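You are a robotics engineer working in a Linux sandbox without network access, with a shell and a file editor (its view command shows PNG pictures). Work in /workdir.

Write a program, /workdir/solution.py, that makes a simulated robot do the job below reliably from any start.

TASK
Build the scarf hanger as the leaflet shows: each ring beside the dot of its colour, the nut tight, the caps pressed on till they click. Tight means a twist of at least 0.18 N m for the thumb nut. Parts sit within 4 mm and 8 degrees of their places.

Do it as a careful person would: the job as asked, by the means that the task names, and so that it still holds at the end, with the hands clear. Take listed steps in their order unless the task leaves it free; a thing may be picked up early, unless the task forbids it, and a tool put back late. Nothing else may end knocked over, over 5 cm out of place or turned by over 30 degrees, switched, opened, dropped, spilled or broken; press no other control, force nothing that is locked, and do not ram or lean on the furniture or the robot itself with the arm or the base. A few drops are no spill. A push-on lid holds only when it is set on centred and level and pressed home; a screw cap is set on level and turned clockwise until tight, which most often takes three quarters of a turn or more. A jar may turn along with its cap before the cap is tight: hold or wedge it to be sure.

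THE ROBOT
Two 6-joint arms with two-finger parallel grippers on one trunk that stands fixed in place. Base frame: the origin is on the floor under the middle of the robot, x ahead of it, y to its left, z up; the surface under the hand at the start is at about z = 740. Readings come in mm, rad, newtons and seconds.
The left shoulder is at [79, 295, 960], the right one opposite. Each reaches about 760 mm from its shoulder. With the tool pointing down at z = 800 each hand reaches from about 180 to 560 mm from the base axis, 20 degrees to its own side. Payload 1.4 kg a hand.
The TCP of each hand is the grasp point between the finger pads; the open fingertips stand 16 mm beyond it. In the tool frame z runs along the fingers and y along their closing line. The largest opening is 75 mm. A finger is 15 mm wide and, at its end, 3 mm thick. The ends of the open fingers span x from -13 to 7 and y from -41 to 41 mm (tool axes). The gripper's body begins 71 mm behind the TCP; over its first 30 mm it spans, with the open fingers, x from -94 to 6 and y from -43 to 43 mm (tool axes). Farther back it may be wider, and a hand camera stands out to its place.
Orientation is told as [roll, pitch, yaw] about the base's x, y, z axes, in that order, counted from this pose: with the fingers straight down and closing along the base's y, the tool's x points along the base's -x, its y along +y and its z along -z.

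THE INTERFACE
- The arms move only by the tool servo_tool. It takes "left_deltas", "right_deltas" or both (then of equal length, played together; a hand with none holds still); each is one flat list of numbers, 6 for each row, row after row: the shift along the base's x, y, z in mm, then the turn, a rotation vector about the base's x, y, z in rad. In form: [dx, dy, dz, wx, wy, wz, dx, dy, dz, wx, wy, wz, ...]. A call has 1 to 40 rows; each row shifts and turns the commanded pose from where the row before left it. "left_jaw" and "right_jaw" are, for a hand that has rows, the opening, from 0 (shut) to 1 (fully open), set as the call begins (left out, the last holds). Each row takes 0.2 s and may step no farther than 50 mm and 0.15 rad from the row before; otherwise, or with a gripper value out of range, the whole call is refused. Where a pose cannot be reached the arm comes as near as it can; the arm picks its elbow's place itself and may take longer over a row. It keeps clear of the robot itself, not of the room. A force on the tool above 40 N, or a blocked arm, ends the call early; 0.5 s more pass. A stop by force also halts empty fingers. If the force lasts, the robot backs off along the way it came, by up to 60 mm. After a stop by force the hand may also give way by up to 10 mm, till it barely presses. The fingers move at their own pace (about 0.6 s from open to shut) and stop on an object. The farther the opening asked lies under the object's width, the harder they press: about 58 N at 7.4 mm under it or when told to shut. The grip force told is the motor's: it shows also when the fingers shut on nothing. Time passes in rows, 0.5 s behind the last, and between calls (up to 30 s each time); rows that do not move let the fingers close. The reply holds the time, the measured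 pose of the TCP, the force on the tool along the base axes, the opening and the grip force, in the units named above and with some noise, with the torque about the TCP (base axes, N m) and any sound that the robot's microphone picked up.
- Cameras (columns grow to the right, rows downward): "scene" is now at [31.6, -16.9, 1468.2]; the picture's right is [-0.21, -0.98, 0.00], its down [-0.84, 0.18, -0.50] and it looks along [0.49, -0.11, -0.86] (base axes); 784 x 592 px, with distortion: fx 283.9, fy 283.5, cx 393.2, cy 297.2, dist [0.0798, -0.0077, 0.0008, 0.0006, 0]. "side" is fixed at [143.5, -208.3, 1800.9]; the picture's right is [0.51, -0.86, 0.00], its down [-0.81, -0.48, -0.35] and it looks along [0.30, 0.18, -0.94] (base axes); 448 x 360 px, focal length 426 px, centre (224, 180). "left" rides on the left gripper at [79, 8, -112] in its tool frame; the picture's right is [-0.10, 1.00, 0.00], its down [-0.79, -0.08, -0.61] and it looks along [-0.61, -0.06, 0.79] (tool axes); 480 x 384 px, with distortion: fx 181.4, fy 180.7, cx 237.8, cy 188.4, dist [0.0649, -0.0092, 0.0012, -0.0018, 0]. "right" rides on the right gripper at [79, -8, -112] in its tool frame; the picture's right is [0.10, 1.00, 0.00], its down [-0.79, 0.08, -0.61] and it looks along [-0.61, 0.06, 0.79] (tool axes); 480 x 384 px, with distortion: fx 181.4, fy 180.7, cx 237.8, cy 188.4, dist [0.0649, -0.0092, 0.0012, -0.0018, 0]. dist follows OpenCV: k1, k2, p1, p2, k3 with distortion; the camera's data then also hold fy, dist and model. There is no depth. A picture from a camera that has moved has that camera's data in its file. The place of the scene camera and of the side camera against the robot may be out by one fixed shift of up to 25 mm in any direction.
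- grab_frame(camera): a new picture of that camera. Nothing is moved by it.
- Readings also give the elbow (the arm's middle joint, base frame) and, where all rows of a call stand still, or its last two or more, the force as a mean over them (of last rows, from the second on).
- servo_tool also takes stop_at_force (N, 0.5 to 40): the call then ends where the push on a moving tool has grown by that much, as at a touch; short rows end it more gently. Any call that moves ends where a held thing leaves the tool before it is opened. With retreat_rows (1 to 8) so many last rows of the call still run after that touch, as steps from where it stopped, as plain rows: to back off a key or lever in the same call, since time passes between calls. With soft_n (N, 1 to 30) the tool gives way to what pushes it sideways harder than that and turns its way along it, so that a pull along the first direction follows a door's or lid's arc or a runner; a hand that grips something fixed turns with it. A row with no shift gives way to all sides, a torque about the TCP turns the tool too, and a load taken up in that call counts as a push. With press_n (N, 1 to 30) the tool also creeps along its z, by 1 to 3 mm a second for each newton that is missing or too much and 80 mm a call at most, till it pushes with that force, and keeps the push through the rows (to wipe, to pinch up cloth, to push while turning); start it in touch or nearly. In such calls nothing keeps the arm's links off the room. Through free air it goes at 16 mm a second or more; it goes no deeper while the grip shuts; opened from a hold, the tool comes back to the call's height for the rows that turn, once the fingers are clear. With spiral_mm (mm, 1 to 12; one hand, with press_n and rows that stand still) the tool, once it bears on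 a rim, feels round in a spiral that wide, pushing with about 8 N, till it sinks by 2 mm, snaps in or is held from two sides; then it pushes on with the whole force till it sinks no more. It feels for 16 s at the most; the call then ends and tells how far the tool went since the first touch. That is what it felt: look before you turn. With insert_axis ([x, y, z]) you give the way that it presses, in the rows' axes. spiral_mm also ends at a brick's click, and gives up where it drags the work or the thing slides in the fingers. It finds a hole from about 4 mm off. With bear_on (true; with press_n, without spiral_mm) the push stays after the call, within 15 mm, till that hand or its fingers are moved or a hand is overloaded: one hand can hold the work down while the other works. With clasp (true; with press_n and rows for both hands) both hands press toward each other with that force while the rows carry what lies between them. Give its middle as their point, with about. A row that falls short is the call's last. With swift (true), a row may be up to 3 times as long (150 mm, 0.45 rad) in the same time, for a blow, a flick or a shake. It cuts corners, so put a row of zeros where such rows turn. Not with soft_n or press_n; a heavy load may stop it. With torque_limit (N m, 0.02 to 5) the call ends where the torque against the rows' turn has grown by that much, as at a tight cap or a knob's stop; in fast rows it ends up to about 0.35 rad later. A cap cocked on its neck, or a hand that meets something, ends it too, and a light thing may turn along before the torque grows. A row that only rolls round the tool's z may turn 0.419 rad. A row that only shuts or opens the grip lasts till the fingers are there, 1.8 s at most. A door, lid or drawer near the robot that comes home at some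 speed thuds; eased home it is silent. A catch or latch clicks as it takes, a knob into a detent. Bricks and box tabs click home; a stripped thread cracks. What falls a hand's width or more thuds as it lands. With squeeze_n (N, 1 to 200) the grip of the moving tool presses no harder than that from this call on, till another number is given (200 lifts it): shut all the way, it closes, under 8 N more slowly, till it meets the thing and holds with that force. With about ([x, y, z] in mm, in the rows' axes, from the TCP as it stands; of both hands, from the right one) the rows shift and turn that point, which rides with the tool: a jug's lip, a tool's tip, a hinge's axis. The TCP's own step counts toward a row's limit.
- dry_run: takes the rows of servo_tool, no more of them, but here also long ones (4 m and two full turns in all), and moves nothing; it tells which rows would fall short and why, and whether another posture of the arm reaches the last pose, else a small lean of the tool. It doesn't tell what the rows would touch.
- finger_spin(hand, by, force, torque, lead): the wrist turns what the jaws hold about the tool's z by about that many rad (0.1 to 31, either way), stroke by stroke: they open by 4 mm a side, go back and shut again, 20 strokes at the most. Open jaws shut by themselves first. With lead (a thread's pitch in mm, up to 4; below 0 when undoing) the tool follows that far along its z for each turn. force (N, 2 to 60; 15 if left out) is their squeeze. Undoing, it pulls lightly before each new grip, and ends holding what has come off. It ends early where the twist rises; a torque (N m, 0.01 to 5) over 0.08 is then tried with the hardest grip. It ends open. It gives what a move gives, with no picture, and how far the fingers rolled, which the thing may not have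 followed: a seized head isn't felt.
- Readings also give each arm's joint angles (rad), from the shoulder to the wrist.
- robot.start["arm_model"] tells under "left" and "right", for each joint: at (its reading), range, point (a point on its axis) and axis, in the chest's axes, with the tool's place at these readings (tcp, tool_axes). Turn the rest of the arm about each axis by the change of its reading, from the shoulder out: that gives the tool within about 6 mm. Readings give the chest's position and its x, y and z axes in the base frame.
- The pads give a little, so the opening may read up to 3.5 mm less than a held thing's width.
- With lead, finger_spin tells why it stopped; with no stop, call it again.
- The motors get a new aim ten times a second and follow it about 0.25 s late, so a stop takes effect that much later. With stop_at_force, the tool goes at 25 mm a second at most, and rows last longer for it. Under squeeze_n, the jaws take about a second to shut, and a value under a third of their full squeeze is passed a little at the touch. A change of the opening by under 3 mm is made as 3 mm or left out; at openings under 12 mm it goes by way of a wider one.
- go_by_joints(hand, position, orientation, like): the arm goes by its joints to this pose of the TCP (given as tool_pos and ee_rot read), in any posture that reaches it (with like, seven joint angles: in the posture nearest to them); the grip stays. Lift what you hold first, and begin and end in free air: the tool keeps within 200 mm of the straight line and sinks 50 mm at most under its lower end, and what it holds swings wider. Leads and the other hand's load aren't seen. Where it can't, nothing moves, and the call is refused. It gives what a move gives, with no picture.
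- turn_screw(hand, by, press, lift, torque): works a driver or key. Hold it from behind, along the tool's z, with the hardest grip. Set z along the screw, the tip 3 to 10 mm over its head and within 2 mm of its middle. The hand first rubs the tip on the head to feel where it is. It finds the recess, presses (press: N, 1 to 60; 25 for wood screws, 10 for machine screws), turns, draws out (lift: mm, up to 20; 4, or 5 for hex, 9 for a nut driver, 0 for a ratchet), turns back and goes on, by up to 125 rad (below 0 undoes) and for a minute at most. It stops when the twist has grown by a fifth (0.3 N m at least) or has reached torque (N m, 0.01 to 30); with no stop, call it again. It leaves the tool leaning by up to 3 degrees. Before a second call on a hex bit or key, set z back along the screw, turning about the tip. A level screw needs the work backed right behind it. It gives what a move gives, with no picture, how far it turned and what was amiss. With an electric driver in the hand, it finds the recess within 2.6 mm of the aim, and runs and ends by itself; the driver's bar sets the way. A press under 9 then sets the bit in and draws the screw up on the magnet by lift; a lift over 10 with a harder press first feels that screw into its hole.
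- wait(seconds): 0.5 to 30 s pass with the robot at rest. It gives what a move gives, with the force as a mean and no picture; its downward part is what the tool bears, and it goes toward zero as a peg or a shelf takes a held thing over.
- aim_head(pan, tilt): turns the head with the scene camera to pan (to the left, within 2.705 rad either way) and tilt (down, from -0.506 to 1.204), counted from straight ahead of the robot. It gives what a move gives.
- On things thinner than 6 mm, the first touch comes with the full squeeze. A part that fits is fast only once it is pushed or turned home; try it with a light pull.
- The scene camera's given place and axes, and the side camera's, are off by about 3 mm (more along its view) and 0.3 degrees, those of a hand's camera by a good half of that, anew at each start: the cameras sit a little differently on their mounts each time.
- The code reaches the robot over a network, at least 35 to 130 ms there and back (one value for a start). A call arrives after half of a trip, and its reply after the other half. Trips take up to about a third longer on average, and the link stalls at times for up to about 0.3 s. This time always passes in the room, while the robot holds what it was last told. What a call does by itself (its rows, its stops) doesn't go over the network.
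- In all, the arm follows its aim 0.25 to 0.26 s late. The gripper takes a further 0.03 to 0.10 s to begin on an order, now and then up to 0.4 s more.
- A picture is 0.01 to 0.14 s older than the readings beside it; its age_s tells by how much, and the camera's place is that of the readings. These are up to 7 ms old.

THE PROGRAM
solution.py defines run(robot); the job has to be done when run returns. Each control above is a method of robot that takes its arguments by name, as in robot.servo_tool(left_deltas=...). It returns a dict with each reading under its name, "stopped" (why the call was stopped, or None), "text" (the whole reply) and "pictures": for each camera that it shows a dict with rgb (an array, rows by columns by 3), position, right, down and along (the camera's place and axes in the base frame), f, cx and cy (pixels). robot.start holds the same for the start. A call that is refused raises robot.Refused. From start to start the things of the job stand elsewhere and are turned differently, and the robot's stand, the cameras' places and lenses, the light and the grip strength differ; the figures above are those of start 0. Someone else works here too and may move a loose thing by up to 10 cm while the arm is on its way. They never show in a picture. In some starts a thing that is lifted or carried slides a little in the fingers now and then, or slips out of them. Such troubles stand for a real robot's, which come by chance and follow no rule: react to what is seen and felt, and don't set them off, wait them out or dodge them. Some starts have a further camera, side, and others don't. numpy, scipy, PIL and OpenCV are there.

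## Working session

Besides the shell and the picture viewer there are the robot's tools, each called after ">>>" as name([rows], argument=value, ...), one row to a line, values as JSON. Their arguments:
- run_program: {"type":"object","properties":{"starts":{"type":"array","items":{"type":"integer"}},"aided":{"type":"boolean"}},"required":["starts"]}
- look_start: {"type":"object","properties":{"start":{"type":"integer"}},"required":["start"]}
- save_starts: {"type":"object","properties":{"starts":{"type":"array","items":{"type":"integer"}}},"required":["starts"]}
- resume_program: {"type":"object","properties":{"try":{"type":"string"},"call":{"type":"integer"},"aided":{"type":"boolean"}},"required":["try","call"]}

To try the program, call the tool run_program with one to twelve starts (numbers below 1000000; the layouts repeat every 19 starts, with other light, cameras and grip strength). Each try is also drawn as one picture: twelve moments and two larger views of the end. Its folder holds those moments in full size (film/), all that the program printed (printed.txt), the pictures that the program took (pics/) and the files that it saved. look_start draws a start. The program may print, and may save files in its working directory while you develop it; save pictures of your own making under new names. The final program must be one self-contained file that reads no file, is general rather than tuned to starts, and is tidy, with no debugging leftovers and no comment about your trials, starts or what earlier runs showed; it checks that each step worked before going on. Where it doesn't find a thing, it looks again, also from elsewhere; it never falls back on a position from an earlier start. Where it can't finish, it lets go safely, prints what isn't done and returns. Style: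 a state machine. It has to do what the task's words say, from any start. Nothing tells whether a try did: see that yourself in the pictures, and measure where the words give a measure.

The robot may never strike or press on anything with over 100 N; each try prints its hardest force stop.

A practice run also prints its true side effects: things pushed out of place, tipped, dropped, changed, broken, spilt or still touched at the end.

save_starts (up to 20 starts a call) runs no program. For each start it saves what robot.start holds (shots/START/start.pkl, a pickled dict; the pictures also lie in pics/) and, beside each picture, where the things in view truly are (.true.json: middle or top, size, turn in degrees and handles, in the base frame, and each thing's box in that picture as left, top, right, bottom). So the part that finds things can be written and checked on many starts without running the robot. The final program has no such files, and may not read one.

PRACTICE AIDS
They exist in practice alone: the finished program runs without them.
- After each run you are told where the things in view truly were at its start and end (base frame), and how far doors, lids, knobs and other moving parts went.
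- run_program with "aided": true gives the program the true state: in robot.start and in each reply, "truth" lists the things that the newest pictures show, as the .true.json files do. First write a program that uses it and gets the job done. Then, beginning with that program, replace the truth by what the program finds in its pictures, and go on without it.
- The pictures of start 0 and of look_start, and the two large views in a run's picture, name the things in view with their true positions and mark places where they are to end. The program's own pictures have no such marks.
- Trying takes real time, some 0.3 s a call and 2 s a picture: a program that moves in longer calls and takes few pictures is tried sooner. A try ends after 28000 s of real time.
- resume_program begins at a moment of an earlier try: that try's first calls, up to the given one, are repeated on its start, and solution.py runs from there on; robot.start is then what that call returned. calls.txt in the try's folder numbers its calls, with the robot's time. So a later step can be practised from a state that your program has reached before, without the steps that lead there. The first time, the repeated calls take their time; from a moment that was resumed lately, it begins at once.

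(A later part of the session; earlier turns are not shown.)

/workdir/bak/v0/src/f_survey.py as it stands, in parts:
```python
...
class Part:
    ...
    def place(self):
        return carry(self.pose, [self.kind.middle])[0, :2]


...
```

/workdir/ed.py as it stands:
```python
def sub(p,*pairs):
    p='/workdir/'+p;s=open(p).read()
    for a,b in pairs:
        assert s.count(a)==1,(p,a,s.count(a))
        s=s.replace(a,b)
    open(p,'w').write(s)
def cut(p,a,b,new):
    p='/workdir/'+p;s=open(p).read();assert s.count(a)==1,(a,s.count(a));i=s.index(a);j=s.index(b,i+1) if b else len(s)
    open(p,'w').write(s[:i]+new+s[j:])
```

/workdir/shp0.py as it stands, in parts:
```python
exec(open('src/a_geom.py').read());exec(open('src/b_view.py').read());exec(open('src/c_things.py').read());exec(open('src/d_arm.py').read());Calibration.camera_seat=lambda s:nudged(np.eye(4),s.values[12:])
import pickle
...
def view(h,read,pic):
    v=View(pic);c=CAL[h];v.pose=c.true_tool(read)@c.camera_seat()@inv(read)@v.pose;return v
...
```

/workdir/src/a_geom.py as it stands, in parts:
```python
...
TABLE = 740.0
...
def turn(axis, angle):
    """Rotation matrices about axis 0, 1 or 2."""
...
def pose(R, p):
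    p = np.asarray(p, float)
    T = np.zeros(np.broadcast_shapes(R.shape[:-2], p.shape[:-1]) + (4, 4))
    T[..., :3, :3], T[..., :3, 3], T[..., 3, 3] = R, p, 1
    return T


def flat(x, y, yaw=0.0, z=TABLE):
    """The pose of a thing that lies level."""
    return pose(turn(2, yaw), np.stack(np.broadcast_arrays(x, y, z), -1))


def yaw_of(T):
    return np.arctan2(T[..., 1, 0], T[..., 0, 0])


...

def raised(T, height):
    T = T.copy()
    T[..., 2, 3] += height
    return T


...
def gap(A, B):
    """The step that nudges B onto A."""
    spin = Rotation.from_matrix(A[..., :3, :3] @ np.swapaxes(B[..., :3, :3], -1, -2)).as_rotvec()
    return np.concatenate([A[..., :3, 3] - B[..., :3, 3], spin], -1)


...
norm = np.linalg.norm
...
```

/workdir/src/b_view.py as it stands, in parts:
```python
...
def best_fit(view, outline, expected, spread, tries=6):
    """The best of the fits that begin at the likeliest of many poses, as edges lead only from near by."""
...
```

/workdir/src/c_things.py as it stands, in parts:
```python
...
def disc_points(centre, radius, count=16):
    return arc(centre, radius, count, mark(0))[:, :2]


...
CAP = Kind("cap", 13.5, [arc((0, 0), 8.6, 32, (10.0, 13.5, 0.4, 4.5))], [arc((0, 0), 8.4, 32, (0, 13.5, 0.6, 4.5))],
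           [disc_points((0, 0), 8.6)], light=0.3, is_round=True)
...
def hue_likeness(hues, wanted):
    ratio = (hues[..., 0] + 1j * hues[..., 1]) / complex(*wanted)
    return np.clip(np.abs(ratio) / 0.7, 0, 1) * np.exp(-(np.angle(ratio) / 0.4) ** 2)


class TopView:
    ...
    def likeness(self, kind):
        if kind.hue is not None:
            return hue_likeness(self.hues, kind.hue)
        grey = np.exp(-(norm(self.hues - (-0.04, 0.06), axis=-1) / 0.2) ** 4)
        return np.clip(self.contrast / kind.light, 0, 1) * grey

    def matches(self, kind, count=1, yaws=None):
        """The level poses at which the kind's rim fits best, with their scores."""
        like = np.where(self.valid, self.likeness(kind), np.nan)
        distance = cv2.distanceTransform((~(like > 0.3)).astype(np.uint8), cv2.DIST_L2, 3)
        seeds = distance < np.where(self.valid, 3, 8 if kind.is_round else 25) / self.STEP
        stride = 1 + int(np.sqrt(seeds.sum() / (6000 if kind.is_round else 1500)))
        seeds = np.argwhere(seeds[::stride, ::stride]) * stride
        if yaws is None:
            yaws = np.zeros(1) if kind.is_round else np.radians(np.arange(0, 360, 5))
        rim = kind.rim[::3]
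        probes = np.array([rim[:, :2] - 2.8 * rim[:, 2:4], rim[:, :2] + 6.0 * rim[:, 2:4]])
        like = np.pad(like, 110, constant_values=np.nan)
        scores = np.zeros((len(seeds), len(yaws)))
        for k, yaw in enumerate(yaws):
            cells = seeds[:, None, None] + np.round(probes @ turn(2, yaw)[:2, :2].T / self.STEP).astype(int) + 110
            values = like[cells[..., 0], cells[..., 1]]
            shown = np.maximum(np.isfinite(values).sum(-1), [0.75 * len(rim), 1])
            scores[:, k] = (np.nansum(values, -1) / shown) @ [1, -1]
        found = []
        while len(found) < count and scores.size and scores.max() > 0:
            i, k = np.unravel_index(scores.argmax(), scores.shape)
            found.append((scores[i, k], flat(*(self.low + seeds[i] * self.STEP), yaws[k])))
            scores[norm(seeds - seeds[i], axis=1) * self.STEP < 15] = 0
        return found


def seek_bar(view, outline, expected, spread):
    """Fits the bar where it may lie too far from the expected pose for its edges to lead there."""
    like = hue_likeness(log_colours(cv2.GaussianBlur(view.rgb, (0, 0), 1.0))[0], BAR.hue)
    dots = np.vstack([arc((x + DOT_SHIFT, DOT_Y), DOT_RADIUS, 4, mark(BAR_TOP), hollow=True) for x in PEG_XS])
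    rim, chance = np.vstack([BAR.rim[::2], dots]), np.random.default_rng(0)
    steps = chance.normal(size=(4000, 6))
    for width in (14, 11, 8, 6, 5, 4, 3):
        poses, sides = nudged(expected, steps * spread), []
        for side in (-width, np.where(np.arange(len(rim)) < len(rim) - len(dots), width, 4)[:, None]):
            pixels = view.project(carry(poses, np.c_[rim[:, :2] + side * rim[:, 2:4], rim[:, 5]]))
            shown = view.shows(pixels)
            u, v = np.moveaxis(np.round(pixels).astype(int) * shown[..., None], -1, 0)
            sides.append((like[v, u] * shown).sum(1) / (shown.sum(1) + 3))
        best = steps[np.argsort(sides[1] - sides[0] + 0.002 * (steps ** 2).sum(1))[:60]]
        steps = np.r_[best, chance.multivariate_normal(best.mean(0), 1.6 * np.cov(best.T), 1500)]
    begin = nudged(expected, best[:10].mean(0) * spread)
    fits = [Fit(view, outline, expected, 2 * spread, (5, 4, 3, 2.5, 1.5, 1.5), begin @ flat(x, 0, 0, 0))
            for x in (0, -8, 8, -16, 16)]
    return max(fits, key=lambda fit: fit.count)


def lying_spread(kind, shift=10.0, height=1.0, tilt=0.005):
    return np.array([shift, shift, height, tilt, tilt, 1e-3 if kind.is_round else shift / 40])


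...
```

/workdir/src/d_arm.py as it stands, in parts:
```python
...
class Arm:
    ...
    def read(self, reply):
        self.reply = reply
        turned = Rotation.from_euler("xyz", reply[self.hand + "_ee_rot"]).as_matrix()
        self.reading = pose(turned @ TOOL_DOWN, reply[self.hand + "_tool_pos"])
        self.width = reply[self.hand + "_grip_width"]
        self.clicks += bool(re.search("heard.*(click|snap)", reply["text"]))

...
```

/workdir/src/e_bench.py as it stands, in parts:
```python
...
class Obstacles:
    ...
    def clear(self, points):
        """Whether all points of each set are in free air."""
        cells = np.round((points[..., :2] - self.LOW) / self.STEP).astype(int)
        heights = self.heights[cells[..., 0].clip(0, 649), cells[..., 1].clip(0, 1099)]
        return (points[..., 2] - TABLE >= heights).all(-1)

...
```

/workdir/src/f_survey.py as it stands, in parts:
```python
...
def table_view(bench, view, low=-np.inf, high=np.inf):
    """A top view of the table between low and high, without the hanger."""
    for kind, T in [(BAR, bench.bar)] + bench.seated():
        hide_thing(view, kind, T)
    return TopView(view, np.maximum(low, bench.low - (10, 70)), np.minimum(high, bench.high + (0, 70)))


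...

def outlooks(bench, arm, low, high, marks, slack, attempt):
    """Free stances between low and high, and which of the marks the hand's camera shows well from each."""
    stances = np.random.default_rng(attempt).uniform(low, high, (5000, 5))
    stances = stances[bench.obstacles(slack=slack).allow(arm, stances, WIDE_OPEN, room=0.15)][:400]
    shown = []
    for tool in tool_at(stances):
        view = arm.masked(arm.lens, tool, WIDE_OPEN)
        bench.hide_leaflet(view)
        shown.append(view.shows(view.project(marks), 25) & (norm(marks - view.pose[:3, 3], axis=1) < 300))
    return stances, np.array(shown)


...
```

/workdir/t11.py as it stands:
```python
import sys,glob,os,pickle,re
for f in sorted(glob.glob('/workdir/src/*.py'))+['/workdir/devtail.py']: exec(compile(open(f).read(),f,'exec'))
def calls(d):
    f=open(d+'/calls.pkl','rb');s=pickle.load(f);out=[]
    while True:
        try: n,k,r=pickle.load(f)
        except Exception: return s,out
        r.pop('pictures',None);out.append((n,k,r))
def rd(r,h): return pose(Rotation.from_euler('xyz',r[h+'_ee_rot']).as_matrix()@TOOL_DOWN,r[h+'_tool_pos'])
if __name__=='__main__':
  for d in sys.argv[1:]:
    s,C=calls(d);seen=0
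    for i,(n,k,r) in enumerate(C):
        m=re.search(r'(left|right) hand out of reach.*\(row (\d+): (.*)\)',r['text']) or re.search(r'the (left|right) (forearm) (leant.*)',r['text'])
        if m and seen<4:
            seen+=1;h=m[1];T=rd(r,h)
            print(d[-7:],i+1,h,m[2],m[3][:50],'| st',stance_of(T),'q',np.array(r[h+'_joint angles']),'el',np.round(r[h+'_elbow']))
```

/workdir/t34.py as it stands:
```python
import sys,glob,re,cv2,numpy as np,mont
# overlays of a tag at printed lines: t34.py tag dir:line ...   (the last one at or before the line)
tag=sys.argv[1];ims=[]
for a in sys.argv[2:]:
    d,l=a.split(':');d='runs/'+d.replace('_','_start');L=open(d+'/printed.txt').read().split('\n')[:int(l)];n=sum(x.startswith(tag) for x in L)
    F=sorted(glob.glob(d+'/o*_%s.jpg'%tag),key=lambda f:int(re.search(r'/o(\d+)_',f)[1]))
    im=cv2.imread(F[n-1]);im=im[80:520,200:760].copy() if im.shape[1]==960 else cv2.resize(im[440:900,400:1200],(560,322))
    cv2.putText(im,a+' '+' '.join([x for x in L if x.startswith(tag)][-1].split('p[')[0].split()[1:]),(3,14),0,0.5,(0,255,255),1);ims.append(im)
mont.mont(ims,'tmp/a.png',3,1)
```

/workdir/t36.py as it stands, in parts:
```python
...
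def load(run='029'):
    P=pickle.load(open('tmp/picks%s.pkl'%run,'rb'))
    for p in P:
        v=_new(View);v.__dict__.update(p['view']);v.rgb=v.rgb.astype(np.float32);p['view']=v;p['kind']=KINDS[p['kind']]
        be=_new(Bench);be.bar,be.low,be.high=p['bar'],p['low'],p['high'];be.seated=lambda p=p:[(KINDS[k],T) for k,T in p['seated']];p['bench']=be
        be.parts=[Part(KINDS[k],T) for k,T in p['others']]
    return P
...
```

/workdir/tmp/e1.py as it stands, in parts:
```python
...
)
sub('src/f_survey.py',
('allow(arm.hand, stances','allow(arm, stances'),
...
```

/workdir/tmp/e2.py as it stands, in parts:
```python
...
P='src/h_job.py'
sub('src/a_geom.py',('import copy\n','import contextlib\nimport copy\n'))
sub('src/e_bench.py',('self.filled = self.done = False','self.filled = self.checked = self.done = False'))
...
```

```bash
cd /workdir && sed -i '1s/.*/exec(open("\/workdir\/t11.py").read().split("if __name__")[0])/' t36.py && time python3 t36.py
```

```text
40:36 thumb nut sc 0.44 old 0.19 new 0.88 z0.2 new-old [-36.49 -62.3 ] -0 moved 73 -0 ['thumb nut is not where it was.']
40:212 pink ring sc 0.95 old 0.58 new 0.57 z-0.5 new-old [0.04 0.36] 0 moved 8 -7 []
40:245 orange ring sc 0.77 old 0.52 new 0.54 z-2.8 new-old [ 61.32 -61.67] -171 moved 95 -177 []
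40:255 orange ring sc 0.93 old 0.47 new 0.65 z1.4 new-old [-63.06 -55.88] -152 moved 85 -150 ['ething beside the orange ring.']
41:55 hook sc 0.54 old 0.61 new 0.59 z1.6 new-old [-0.05 -0.03] -0 moved 2 -0 []
41:221 pink ring sc 0.86 old 0.42 new 0.40 z-5.8 new-old [-3.64  5.01] 0 moved 11 2 ['omething beside the pink ring.']
41:229 pink ring sc 0.82 old 0.50 new 0.53 z-4.5 new-old [-0.09  0.03] 0 moved 7 1 []
41:269 orange ring sc 0.29 old 0.26 new 0.29 z-4.6 new-old [-16.05  -6.29] -8 moved 26 -6 ['ange ring is not where it was.']
41:277 orange ring sc 0.40 old 0.33 new 0.34 z-5.4 new-old [-2.38 -1.05] -2 moved 15 -3 ['ange ring is not where it was.']
41:285 orange ring sc 0.26 old 0.27 new 0.31 z-6.6 new-old [-36.16   5.51] -7 moved 37 -4 ['ange ring is not where it was.']
41:293 orange ring sc 0.30 old 0.22 new 0.32 z-8.9 new-old [-13.02  -0.18] -5 moved 22 -1 ['ange ring is not where it was.']
41:301 orange ring sc 0.28 old 0.24 new 0.23 z-4.5 new-old [-20.7   -4.01] -13 moved 29 -10 ['ange ring is not where it was.']
41:309 orange ring sc 0.66 old 0.48 new 0.45 z-1.8 new-old [ 0.86 -0.54] -4 moved 3 -2 []
41:319 orange ring sc 0.70 old 0.29 new 0.25 z2.5 new-old [0.35 2.95] 1 moved 7 7 ['ange ring is not where it was.']
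41:327 orange ring sc 0.73 old 0.21 new 0.32 z3.4 new-old [2.71 1.85] 4 moved 7 10 ['ange ring is not where it was.']
41:335 orange ring sc 0.73 old 0.26 new 0.29 z3.8 new-old [-0.32  0.11] 0 moved 4 5 ['ange ring is not where it was.']
41:343 orange ring sc 0.75 old 0.28 new 0.34 z4.7 new-old [-1.22  2.77] 1 moved 6 7 ['ange ring is not where it was.']
41:351 orange ring sc 0.72 old 0.31 new 0.30 z4.2 new-old [-0.78 -2.15] -4 moved 4 5 ['ange ring is not where it was.']
41:359 orange ring sc 0.73 old 0.31 new 0.31 z4.5 new-old [ 3.28 12.78] 17 moved 19 25 ['ange ring is not where it was.']
43:320 orange ring sc 0.92 old 0.75 new 0.57 z-2.7 new-old [ 48.15 -71.25] 161 moved 86 161 []
43:689 cap sc 0.86 old 0.75 new 0.61 z-1.0 new-old [ 0.92 -1.38] 0 moved 2 -0 []
44:67 hook sc 0.48 old 0.84 new 0.87 z1.5 new-old [-0.08  0.23] -0 moved 9 3 []
44:107 clamp disc sc 0.53 old 0.14 new 0.80 z2.3 new-old [ 3.21 61.97] -0 moved 60 -0 ['lamp disc is not where it was.']
44:718 cap sc 0.97 old 0.81 new 0.73 z-1.1 new-old [ 3.02 -1.27] 0 moved 2 0 []
45:202 orange ring sc 0.71 old 0.48 new 0.72 z-6.4 new-old [ 9.59 -2.47] 1 moved 6 -0 []
47:35 green ring sc 0.93 old 0.13 new 0.69 z0.6 new-old [  2.13 -84.31] 5 moved 85 4 ['reen ring is not where it was.']
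47:61 hook sc 0.68 old 0.76 new 0.73 z-0.2 new-old [ 3.32 23.17] 20 moved 16 16 []
47:71 hook sc 0.58 old 0.74 new 0.71 z-0.4 new-old [-32.55  -8.1 ] 29 moved 31 27 []
47:81 hook sc 0.43 old 0.75 new 0.76 z1.1 new-old [-0.01 -0.06] 0 moved 3 3 []
48:35 hook sc 0.60 old 0.52 new 0.54 z-4.0 new-old [-0.05 -0.96] -0 moved 2 1 []
48:109 thumb nut sc 0.74 old 0.75 new 0.63 z-0.5 new-old [-0.26  3.04] 0 moved 3 -0 []
48:239 orange ring sc 0.86 old 0.79 new 0.57 z-1.7 new-old [ 50.47 -68.28] 155 moved 86 156 []
48:309 blue ring sc 0.89 old 0.80 new 0.53 z-1.6 new-old [ 45.71 -69.24] 145 moved 84 146 []
49:83 hook sc 0.52 old 0.12 new 0.44 z1.1 new-old [ 41.81 -44.75] -19 moved 64 -12 [' the hook is not where it was.']
49:91 hook sc 0.57 old 0.56 new 0.42 z-3.6 new-old [-4.29  1.76] 3 moved 7 4 []
49:101 hook sc 0.64 old 0.57 new 0.57 z-0.9 new-old [0.04 0.03] -0 moved 5 2 []
49:112 green ring sc 0.94 old 0.59 new 0.66 z-1.2 new-old [ 3.53 -1.15] 5 moved 10 -2 []
49:262 hook sc 0.66 old 0.31 new 0.75 z-0.9 new-old [20.82 -4.3 ] -17 moved 24 -12 [' the hook is not where it was.']
49:270 hook sc 0.65 old 0.40 new 0.67 z-0.3 new-old [15.7   0.33] -13 moved 23 -12 []
49:496 orange ring sc 0.70 old 0.67 new 0.63 z-4.5 new-old [ 43.39 -57.79] -111 moved 86 -112 []
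49:506 orange ring sc 0.88 old 0.75 new 0.64 z-0.4 new-old [ 35.8  -77.92] -160 moved 82 -156 []
49:648 cap sc 0.98 old 0.66 new 0.77 z-0.0 new-old [14.33 48.32] 0 moved 55 -0 []
49:684 purple ring sc 0.95 old 0.60 new 0.60 z-1.4 new-old [0.07 0.09] -0 moved 9 3 []
51:44 hook sc 0.37 old 0.63 new 0.33 z2.7 new-old [ 1.48 14.78] -2 moved 15 -1 []
51:91 hook sc 0.35 old 0.67 new 0.35 z1.3 new-old [ 4.57 15.06] -5 moved 16 -5 []
51:128 hook sc 0.46 old 0.74 new 0.72 z-0.7 new-old [-0.01 -0.03] 0 moved 2 0 []
51:138 hook sc 0.70 old 0.62 new 0.57 z-1.8 new-old [-0.06 -0.31] 0 moved 1 0 []
51:148 hook sc 0.46 old 0.71 new 0.62 z-2.2 new-old [-0.68  0.73] 0 moved 6 -6 []
51:394 pink ring sc 0.75 old 0.35 new 0.71 z-6.5 new-old [ 3.68 -0.73] -0 moved 2 -0 ['pink ring is not where it was.']
51:402 pink ring sc 0.75 old 0.36 new 0.64 z-7.1 new-old [3.46 0.08] -5 moved 5 -7 ['pink ring is not where it was.']
51:410 pink ring sc 0.75 old 0.52 new 0.60 z-7.4 new-old [3.23 0.12] -0 moved 3 -3 []
51:420 pink ring sc 0.81 old 0.72 new 0.71 z-4.8 new-old [57.52 65.82] 177 moved 89 -180 []
51:462 orange ring sc 0.73 old 0.50 new 0.53 z-1.7 new-old [-0.06 -0.02] -1 moved 7 -0 []
53:25 purple ring sc 0.85 old 0.23 new 0.54 z-3.9 new-old [34.37 88.36] 4 moved 95 6 ['rple ring is not where it was.']
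53:61 hook sc 0.66 old 0.70 new 0.61 z-2.3 new-old [12.6  6.5] 12 moved 9 13 []
53:108 hook sc 0.51 old 0.34 new 0.42 z1.3 new-old [-3.13 23.98] 23 moved 28 28 [' the hook is not where it was.']
53:123 hook sc 0.47 old 0.36 new 0.66 z7.4 new-old [ 0.96 -4.53] -4 moved 6 -3 [' the hook is not where it was.']
53:142 hook sc 0.56 old 0.36 new 0.67 z6.1 new-old [ 4.01 -6.35] -7 moved 4 2 [' the hook is not where it was.']
53:158 hook sc 0.57 old 0.25 new 0.60 z3.8 new-old [107.77  80.97] 170 moved 130 167 [' the hook is not where it was.']
54:34 hook sc 0.49 old 0.70 new 0.32 z3.7 new-old [-3.39  6.  ] 4 moved 8 10 []
54:362 pink ring sc 0.76 old 0.15 new 0.53 z-4.7 new-old [98.43 -3.1 ] 5 moved 104 5 ['pink ring is not where it was.']
55:46 thumb nut sc 0.78 old 0.36 new 0.74 z-0.6 new-old [-10.13 -86.85] -0 moved 90 -0 ['thumb nut is not where it was.']
55:82 hook sc 0.49 old 0.62 new 0.64 z0.1 new-old [0.02 0.01] 0 moved 2 -0 []
55:284 pink ring sc 0.83 old 0.68 new 0.65 z-4.0 new-old [-30.01  79.05] 150 moved 80 149 []
55:317 orange ring sc 0.67 old 0.33 new 0.59 z-4.9 new-old [-6.59  0.01] 14 moved 5 14 ['ange ring is not where it was.']
55:325 orange ring sc 0.68 old 0.34 new 0.71 z-5.0 new-old [ 1.32 -1.47] 10 moved 5 13 ['ange ring is not where it was.']
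55:333 orange ring sc 0.69 old 0.59 new 0.63 z-4.8 new-old [ 0.04 -0.03] 0 moved 5 14 []
55:490 purple ring sc 0.95 old 0.60 new 0.59 z-2.5 new-old [-0.03  0.01] -0 moved 4 1 []
hook 36 q10 [ 0.46  0.35  0.42 -2.92  1.61] med [ 0.58  0.69  0.67 -0.51  5.09] q90 [ 0.73  0.79  0.79  3.19 25.88]
disc 22 q10 [ 0.8   0.81  0.81 -3.63  0.38] med [ 0.95  0.88  0.88 -0.91  1.66] q90 [0.98 0.94 0.92 1.5  4.52]
nut 19 q10 [ 0.73  0.61  0.66 -0.81  0.69] med [0.97 0.75 0.78 0.18 2.88] q90 [ 0.99  0.87  0.88  3.13 19.5 ]
ring 99 q10 [ 0.68  0.28  0.34 -5.03  1.66] med [ 0.93  0.68  0.68 -1.72  4.96] q90 [ 0.98  0.78  0.77  1.25 82.74]
cap 62 q10 [ 0.94  0.72  0.72 -0.8   0.81] med [ 1.    0.78  0.79 -0.18  1.96] q90 [1.   0.87 0.86 0.36 4.66]
real	1m10.320s
user	1m2.911s
sys	0m6.241s
```

```bash
cd /workdir && python3 t34.py pick 029_47:63 029_47:73 029_53:63 029_40:257 029_49:650 029_49:272 && sed -n 58,84p runs/029_start47/printed.txt | cut -c1-170
```

```text
survey n185/0.64 p[416.31 -45.37 746.46] r[  0.14  -0.22 -89.88] sw-0.04 ['ho', 'cl', 'th', 'pi', 'or', 'gr', 'bl', 'pu', 'ca', 'ca', 'ca', 'ca', 'ca']
== 105 PLAN 247s real 232
HOP hook left [20.48 54.19 -2.16  7.8 ] 0.00 [489.4  365.03] [485.05 130.13] False 3.52
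== 105 PICK 247s real 233
pick hook n98/0.76 p[489.76 357.   739.99] r[ 0.1  -0.04 71.84] sw-0.00 [ 0.36 -8.02 -0.01]
low [-2.42 -1.31] 1.56 -0.09
shut 1.53 8.50
grip n47/0.65 p[-38.29 590.47 739.94] r[  0.03   0.09 127.71] sw-0.07 [0.63 0.26 0.02] 8.50
== 119 LAY 269s real 245
== 126 SURVEY 285s real 257
survey n182/0.65 p[416.13 -45.18 746.84] r[  0.11  -0.12 -89.8 ] sw-0.04 ['ho', 'cl', 'th', 'pi', 'or', 'gr', 'bl', 'pu', 'ca', 'ca', 'ca', 'ca', 'ca']
== 128 PLAN 292s real 264
HOP hook right [15.88 86.92 -0.7   7.8 ] 0.00 [477.77 133.47] [ 340.9  -461.58] False 2.43
== 128 PICK 292s real 265
pick hook n95/0.73 p[480.56 133.32 739.92] r[ -0.12   0.09 179.74] sw-0.01 [ 2.79 -0.15 -0.08]
low [ 1.45 -1.28] 2.24 0.11
shut 1.25 9.50
grip n70/0.74 p[-322.33 -335.59  740.13] r[-0.15  0.02 42.78] sw0.09 [1.37 0.52 0.02] 9.50
== 141 LAY 317s real 279
== 147 SURVEY 334s real 293
survey n188/0.65 p[415.75 -45.71 746.46] r[  0.12  -0.24 -89.92] sw-0.01 ['ho', 'cl', 'th', 'pi', 'or', 'gr', 'bl', 'pu', 'ca', 'ca', 'ca', 'ca', 'ca']
== 149 PLAN 339s real 298
HOP hook right [11.8  46.    0.74  7.8 ] 8.00 [ 344.36 -465.78] [434.   -45.68] True 1.33
== 149 PICK 339s real 298
pick hook n89/0.75 p[ 346.87 -464.53  741.08] r[-0.12  0.09 -5.47] sw0.14 [2.51 1.24 1.08]
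low [-2.5   0.14] 2.82 0.92
shut 3.93 7.00
```

View /workdir/tmp/a.png

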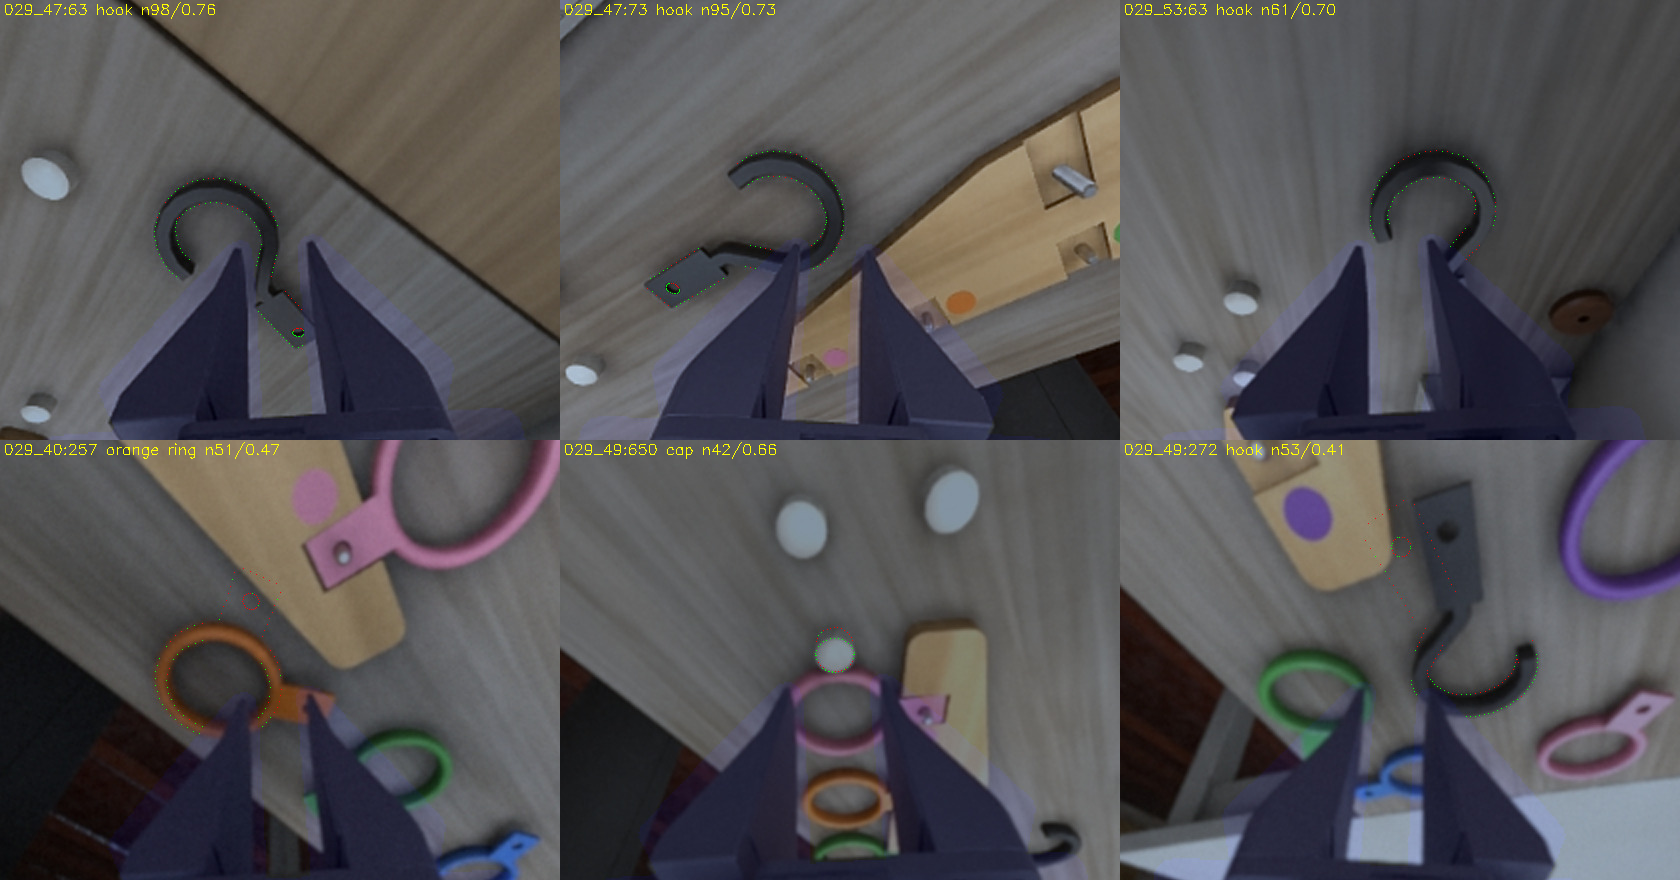

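```bash
cd /workdir && cp -r src bak/src_030pre && python3 - <<'EOF'
from ed import *
sub('src/a_geom.py',('''def raised(T, height):''','''def grounded(T, eye, z=TABLE):
    """The level pose at height z that looks from eye most like T."""
    sight = T[:3, 3] - eye
    return flat(*(eye + sight * (z - eye[2]) / sight[2])[:2], yaw_of(T), z)


def raised(T, height):'''))
cut('src/c_things.py','    def matches(self, kind, count=1, yaws=None):','def seek_bar(','''    def scores(self, kind, like, places, yaw):
        """How much of the kind's colour lies inside its rim, less how much lies outside, at each place."""
        rim = kind.rim[::3]
        probes = np.array([rim[:, :2] - 2.8 * rim[:, 2:4], rim[:, :2] + 6.0 * rim[:, 2:4]]) @ turn(2, yaw)[:2, :2].T
        cells = np.round((places[:, None, None] + probes - self.low) / self.STEP).astype(int) + 1
        like = np.pad(like, 1, constant_values=np.nan)
        values = like[cells[..., 0].clip(0, like.shape[0] - 1), cells[..., 1].clip(0, like.shape[1] - 1)]
        shown = np.maximum(np.isfinite(values).sum(-1), [0.75 * len(rim), 1])
        return (np.nansum(values, -1) / shown) @ [1, -1]

    def score(self, kind, T):
        return self.scores(kind, self.likeness(kind), T[:2, 3] + np.r_[disc_points((0, 0), 2, 6), [(0, 0)]], yaw_of(T)).max()

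    def matches(self, kind, count=1):
        """The level poses at which the kind's rim fits best, with their scores."""
        like = self.likeness(kind)
        distance = cv2.distanceTransform((~(like > 0.3)).astype(np.uint8), cv2.DIST_L2, 3)
        seeds = distance < np.where(self.valid, 3, 8 if kind.is_round else 25) / self.STEP
        stride = 1 + int(np.sqrt(seeds.sum() / (6000 if kind.is_round else 1500)))
        seeds = self.low + np.argwhere(seeds[::stride, ::stride]) * stride * self.STEP
        yaws = np.zeros(1) if kind.is_round else np.radians(np.arange(0, 360, 5))
        scores = np.stack([self.scores(kind, like, seeds, yaw) for yaw in yaws], -1)
        found = []
        while len(found) < count and scores.size and scores.max() > 0:
            i, k = np.unravel_index(scores.argmax(), scores.shape)
            found.append((scores[i, k], flat(*seeds[i], yaws[k])))
            scores[norm(seeds - seeds[i], axis=1) < 15] = 0
        return found


''')
sub('src/c_things.py',('''        if kind.hue is not None:
            return hue_likeness(self.hues, kind.hue)
        grey = np.exp(-(norm(self.hues - (-0.04, 0.06), axis=-1) / 0.2) ** 4)
        return np.clip(self.contrast / kind.light, 0, 1) * grey
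''','''        if kind.hue is None:
            grey = np.exp(-(norm(self.hues - (-0.04, 0.06), axis=-1) / 0.2) ** 4)
            like = np.clip(self.contrast / kind.light, 0, 1) * grey
        else:
            like = hue_likeness(self.hues, kind.hue)
        return np.where(self.valid, like, np.nan)
'''))
sub('src/f_survey.py',('''def outlooks(''','''def sight_part(bench, view, part):
    """A loose part's fit in a hand's view, at or near its known pose; None if the view does not show it."""
    kind, best, most = part.kind, None, 0.0
    reach = 25 if kind is CAP else 110
    top = table_view(bench, view, part.place - reach, part.place + reach)
    for bonus, T in [(0.1, part.pose)] + [(0, T) for _, T in top.matches(kind, 3)]:
        fit = best_fit(view, kind.outline, T, lying_spread(kind, 4, 3), 4)
        score = top.score(kind, grounded(fit.pose, view.pose[:3, 3]))
        note("cand", kind.name, float(score), fit)
        if score > 0.3 and fit.share > 0.3 and score + fit.share + bonus > most:
            best, most = fit, score + fit.share + bonus
    return best


def outlooks('''))
EOF
cat > t37.py <<'EOF'
exec(open('/workdir/t36.py').read().split("if __name__")[0])
log=[]
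def note(tag,*a): log.append(a)
rows=[]
for p in load():
    if len(sys.argv)>1 and p['tag'] not in sys.argv[1:]: continue
    v,kind,be=p['view'],p['kind'],p['bench'];part=Part(kind,p['pose']);t0=time.time();log.clear()
    old=best_fit(v,kind.outline,part.pose,lying_spread(kind,4,1.5))
    new=sight_part(be,v,part);tr_=[x.split(':')[-1][-24:] for x in p['result'] if 'Trying' in x]
    c=' '.join('%s%.2f/%.2f'%('*' if f is new else '',s,f.share) for _,s,f in log)
    if new is None: print(p['tag'],kind.name,'NONE old %.2f'%old.share,c,tr_);continue
    g=gap(new.pose,old.pose);g0=gap(new.pose,part.pose);sc=[s for _,s,f in log if f is new][0]
    rows.append((kind.name,sc,new.share,new.pose[2,3]-TABLE,norm(g[:2]),time.time()-t0))
    if norm(g[:2])>2.5 or tr_ or new.share<0.5 or sc<0.45: print(p['tag'],kind.name,'old %.2f'%old.share,c,'z%.1f'%(new.pose[2,3]-TABLE),'new-old %.0f %.0f'%(norm(g[:2]),np.degrees(g[5])),'moved %.0f %.0f'%(norm(g0[:2]),np.degrees(g0[5])),tr_,flush=True)
for k in ('hook','disc','nut','ring','cap'):
    a=np.array([r[1:] for r in rows if k in r[0]]);print(k,len(a),'q10',np.quantile(a,.1,axis=0),'med',np.median(a,0),'q90',np.quantile(a,.9,axis=0))
EOF
time python3 t37.py
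```

```text
Traceback (most recent call last):
  File "/workdir/t37.py", line 1, in <module>
    exec(open('/workdir/t36.py').read().split("if __name__")[0])
    ~~~~^^^^^^^^^^^^^^^^^^^^^^^^^^^^^^^^^^^^^^^^^^^^^^^^^^^^^^^^
  File "<string>", line 1
    exec(open("/workdir/t11.py").read().split("
                                              ^
SyntaxError: unterminated string literal (detected at line 1)

real	0m0.064s
user	0m0.042s
sys	0m0.009s
```

```bash
cd /workdir && sed -i '1s/.*/exec(open("\/workdir\/t36.py").read().rsplit("if __name__",1)[0])/' t37.py && time python3 t37.py
```

```text
40:36 thumb nut old 0.19 0.01/0.22 *0.41/0.88 0.21/0.29 0.14/0.20 z0.1 new-old 72 -0 moved 73 -0 ['nut is not where it was.']
40:255 orange ring old 0.47 0.77/0.49 *0.92/0.67 0.88/0.55 0.87/0.60 z1.3 new-old 84 -152 moved 85 -150 [' beside the orange ring.']
41:221 pink ring old 0.42 *0.87/0.38 0.45/0.40 0.79/0.32 0.81/0.35 z-4.7 new-old 0 -0 moved 5 1 ['ng beside the pink ring.']
41:269 orange ring NONE old 0.26 0.19/0.33 0.07/0.23 0.22/0.21 0.21/0.24 ['ing is not where it was.']
41:277 orange ring old 0.33 *0.31/0.33 0.32/0.38 0.23/0.26 0.22/0.29 z-7.4 new-old 2 1 moved 11 -0 ['ing is not where it was.']
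41:285 orange ring NONE old 0.27 0.09/0.25 0.19/0.32 0.19/0.22 0.21/0.24 ['ing is not where it was.']
41:293 orange ring NONE old 0.22 0.24/0.26 0.13/0.28 0.21/0.21 0.16/0.25 ['ing is not where it was.']
41:301 orange ring NONE old 0.24 0.25/0.34 0.12/0.28 0.22/0.28 0.24/0.26 ['ing is not where it was.']
41:309 orange ring old 0.48 *0.57/0.49 0.52/0.43 0.47/0.32 0.35/0.17 z-7.1 new-old 4 -1 moved 5 2 []
41:319 orange ring old 0.29 0.72/0.29 0.73/0.25 *0.60/0.30 0.66/0.19 z2.4 new-old 36 -51 moved 31 -45 ['ing is not where it was.']
41:327 orange ring old 0.21 0.73/0.29 *0.75/0.33 0.58/0.29 0.61/0.21 z4.2 new-old 1 -1 moved 4 5 ['ing is not where it was.']
41:335 orange ring old 0.26 0.34/0.31 *0.71/0.36 0.59/0.35 0.69/0.22 z5.0 new-old 1 -0 moved 3 4 ['ing is not where it was.']
41:343 orange ring old 0.28 0.71/0.29 0.36/0.26 0.61/0.27 *0.62/0.32 z4.0 new-old 72 107 moved 72 113 ['ing is not where it was.']
41:351 orange ring old 0.31 0.35/0.33 0.72/0.27 *0.60/0.37 0.64/0.27 z5.4 new-old 35 -48 moved 29 -40 ['ing is not where it was.']
41:359 orange ring old 0.31 *0.74/0.33 0.69/0.32 0.57/0.35 0.76/0.33 z4.9 new-old 1 -0 moved 5 7 ['ing is not where it was.']
43:34 hook old 0.73 *0.41/0.72 0.40/0.69 0.45/0.43 0.28/0.54 z-1.6 new-old 0 -0 moved 3 -0 []
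44:67 hook old 0.84 *0.42/0.85 0.43/0.85 0.26/0.49 0.34/0.38 z1.4 new-old 0 -0 moved 9 3 []
44:107 clamp disc old 0.14 0.01/0.23 *0.37/0.88 0.12/0.35 0.17/0.23 z1.9 new-old 63 -0 moved 61 0 ['isc is not where it was.']
45:202 orange ring old 0.48 *0.70/0.70 0.70/0.69 0.52/0.51 0.53/0.49 z-7.3 new-old 11 1 moved 7 -0 []
47:35 green ring old 0.13 0.00/0.16 *0.92/0.64 0.63/0.53 0.73/0.39 z0.5 new-old 84 5 moved 85 4 ['ing is not where it was.']
49:83 hook old 0.12 0.06/0.11 *0.40/0.48 0.08/0.43 0.24/0.42 z-4.1 new-old 67 -18 moved 70 -10 ['ook is not where it was.']
49:91 hook old 0.56 *0.34/0.63 0.35/0.47 0.25/0.37 0.20/0.35 z-5.0 new-old 1 -0 moved 7 1 []
49:262 hook old 0.31 0.55/0.33 *0.58/0.73 0.54/0.41 0.53/0.46 z-1.0 new-old 21 -17 moved 24 -12 ['ook is not where it was.']
49:270 hook old 0.40 0.53/0.38 *0.58/0.71 0.51/0.42 0.42/0.47 z-1.5 new-old 16 -13 moved 23 -12 []
51:44 hook old 0.63 *0.32/0.60 0.21/0.29 0.19/0.25 0.30/0.54 z-2.4 new-old 0 0 moved 1 1 []
51:91 hook old 0.67 0.28/0.65 0.28/0.35 0.16/0.26 *0.31/0.70 z-2.3 new-old 0 0 moved 1 0 []
51:128 hook old 0.74 *0.39/0.69 0.39/0.72 0.25/0.21 0.32/0.51 z-0.8 new-old 0 0 moved 2 0 []
51:148 hook old 0.71 *0.41/0.64 0.40/0.68 0.21/0.23 0.23/0.20 z-2.4 new-old 1 0 moved 6 -6 []
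51:394 pink ring old 0.35 *0.73/0.63 0.73/0.64 0.54/0.41 0.16/0.29 z-6.9 new-old 4 -0 moved 2 -0 ['ing is not where it was.']
51:402 pink ring old 0.36 *0.76/0.71 0.76/0.68 0.58/0.36 0.27/0.26 z-7.2 new-old 4 -5 moved 5 -7 ['ing is not where it was.']
51:410 pink ring old 0.52 *0.73/0.61 0.75/0.60 0.60/0.34 0.61/0.48 z-7.4 new-old 3 -0 moved 3 -3 []
51:462 orange ring old 0.50 *0.65/0.73 0.65/0.73 0.56/0.47 0.37/0.18 z-6.5 new-old 9 0 moved 3 1 []
53:25 purple ring old 0.23 0.00/0.29 *0.84/0.54 0.79/0.46 0.22/0.33 z-5.3 new-old 95 4 moved 95 5 ['ing is not where it was.']
53:61 hook old 0.70 *0.57/0.69 0.60/0.65 0.46/0.58 0.18/0.19 z-2.9 new-old 3 3 moved 2 4 []
53:108 hook old 0.34 *0.59/0.41 0.46/0.38 0.49/0.34 0.49/0.31 z0.5 new-old 6 -4 moved 4 1 ['ook is not where it was.']
53:123 hook NONE old 0.36 0.29/0.66 0.28/0.61 0.23/0.65 0.23/0.61 ['ook is not where it was.']
53:142 hook NONE old 0.36 0.25/0.60 0.28/0.62 0.23/0.64 0.24/0.54 ['ook is not where it was.']
53:158 hook old 0.25 0.29/0.29 *0.32/0.56 0.27/0.59 0.24/0.63 z3.3 new-old 135 169 moved 130 166 ['ook is not where it was.']
54:34 hook old 0.70 0.24/0.69 0.11/0.51 *0.38/0.43 0.41/0.30 z2.2 new-old 21 -14 moved 17 -8 []
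54:362 pink ring old 0.15 0.02/0.18 *0.73/0.49 0.43/0.44 0.41/0.51 z-4.2 new-old 98 6 moved 103 5 ['ing is not where it was.']
55:46 thumb nut old 0.36 0.00/0.32 0.85/0.72 0.84/0.69 *0.85/0.81 z-1.0 new-old 88 -0 moved 90 0 ['nut is not where it was.']
55:317 orange ring old 0.33 *0.67/0.55 0.66/0.56 0.66/0.42 0.47/0.40 z-4.9 new-old 6 13 moved 5 14 ['ing is not where it was.']
55:325 orange ring old 0.34 0.43/0.34 *0.66/0.68 0.64/0.42 0.52/0.43 z-5.2 new-old 2 10 moved 5 13 ['ing is not where it was.']
hook 34 q10 [ 0.35  0.52 -3.77  0.06  0.63] med [ 0.55  0.69 -1.16  0.16  0.69] q90 [ 0.71  0.8   1.76 19.59  0.82]
disc 22 q10 [ 0.68  0.81 -3.91  0.04  0.46] med [ 0.92  0.88 -1.11  0.17  0.53] q90 [0.98 0.94 1.48 0.6  0.63]
nut 19 q10 [ 0.63  0.67 -1.38  0.03  0.51] med [0.98 0.79 0.17 0.19 0.57] q90 [ 0.99  0.88  3.37 16.16  0.64]
ring 95 q10 [ 0.67  0.5  -5.24  0.02  0.58] med [ 0.94  0.7  -1.73  0.1   0.68] q90 [0.98 0.77 1.29 5.69 0.8 ]
cap 62 q10 [ 0.94  0.74 -0.81  0.05  0.28] med [ 0.99  0.78 -0.12  0.17  0.36] q90 [1.   0.86 1.1  0.55 0.49]
real	2m21.372s
user	2m5.154s
sys	0m14.192s
```

```bash
cd /workdir && for a in 51:410 45:202 51:462 55:333 41:229; do sed -n "${a#*:},+3p" runs/029_start${a%:*}/printed.txt | cut -c1-150; done; python3 t34.py pick 029_41:223 029_41:271 029_41:311 029_41:337 029_53:110 029_53:125
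```

```text
== 539 PICK 1121s real 923
pick pink ring n65/0.52 p[ 620.22 -368.25  733.81] r[ 0.17  0.06 94.4 ] sw0.08 [-0.7  -1.1  -6.19]
low [-0.36 -0.79] 1.71 -4.70
shut -3.00 5.60
== 291 PICK 691s real 583
pick orange ring n51/0.49 p[ 605.28 -297.57  738.69] r[  -0.08    0.01 -105.32] sw-0.11 [-5.58 -2.14 -1.31]
low [-3.29 -0.95] 2.59 -4.33
shut -1.62 5.80
== 606 PICK 1227s real 997
pick orange ring n56/0.50 p[ 691.63 -277.44  738.33] r[  0.01   0.03 -97.53] sw-0.01 [-6.73 -1.51 -1.67]
low [-1.66 -0.05] 2.27 -4.07
shut -1.52 5.60
== 510 PICK 1132s real 901
pick orange ring n74/0.59 p[ 632.06 -283.66  735.44] r[ -0.18   0.52 -10.22] sw0.08 [-4.78 -1.73 -4.56]
low [-0.98  0.37] 1.45 -2.61
shut -0.06 4.80
== 383 PICK 874s real 711
pick pink ring n61/0.48 p[ 621.1  -482.21  736.39] r[   0.06   -0.2  -149.37] sw0.11 [ 4.56 -3.63 -3.61]
low [-1.58  0.94] 3.07 -1.87
shut 3.56 5.00
```

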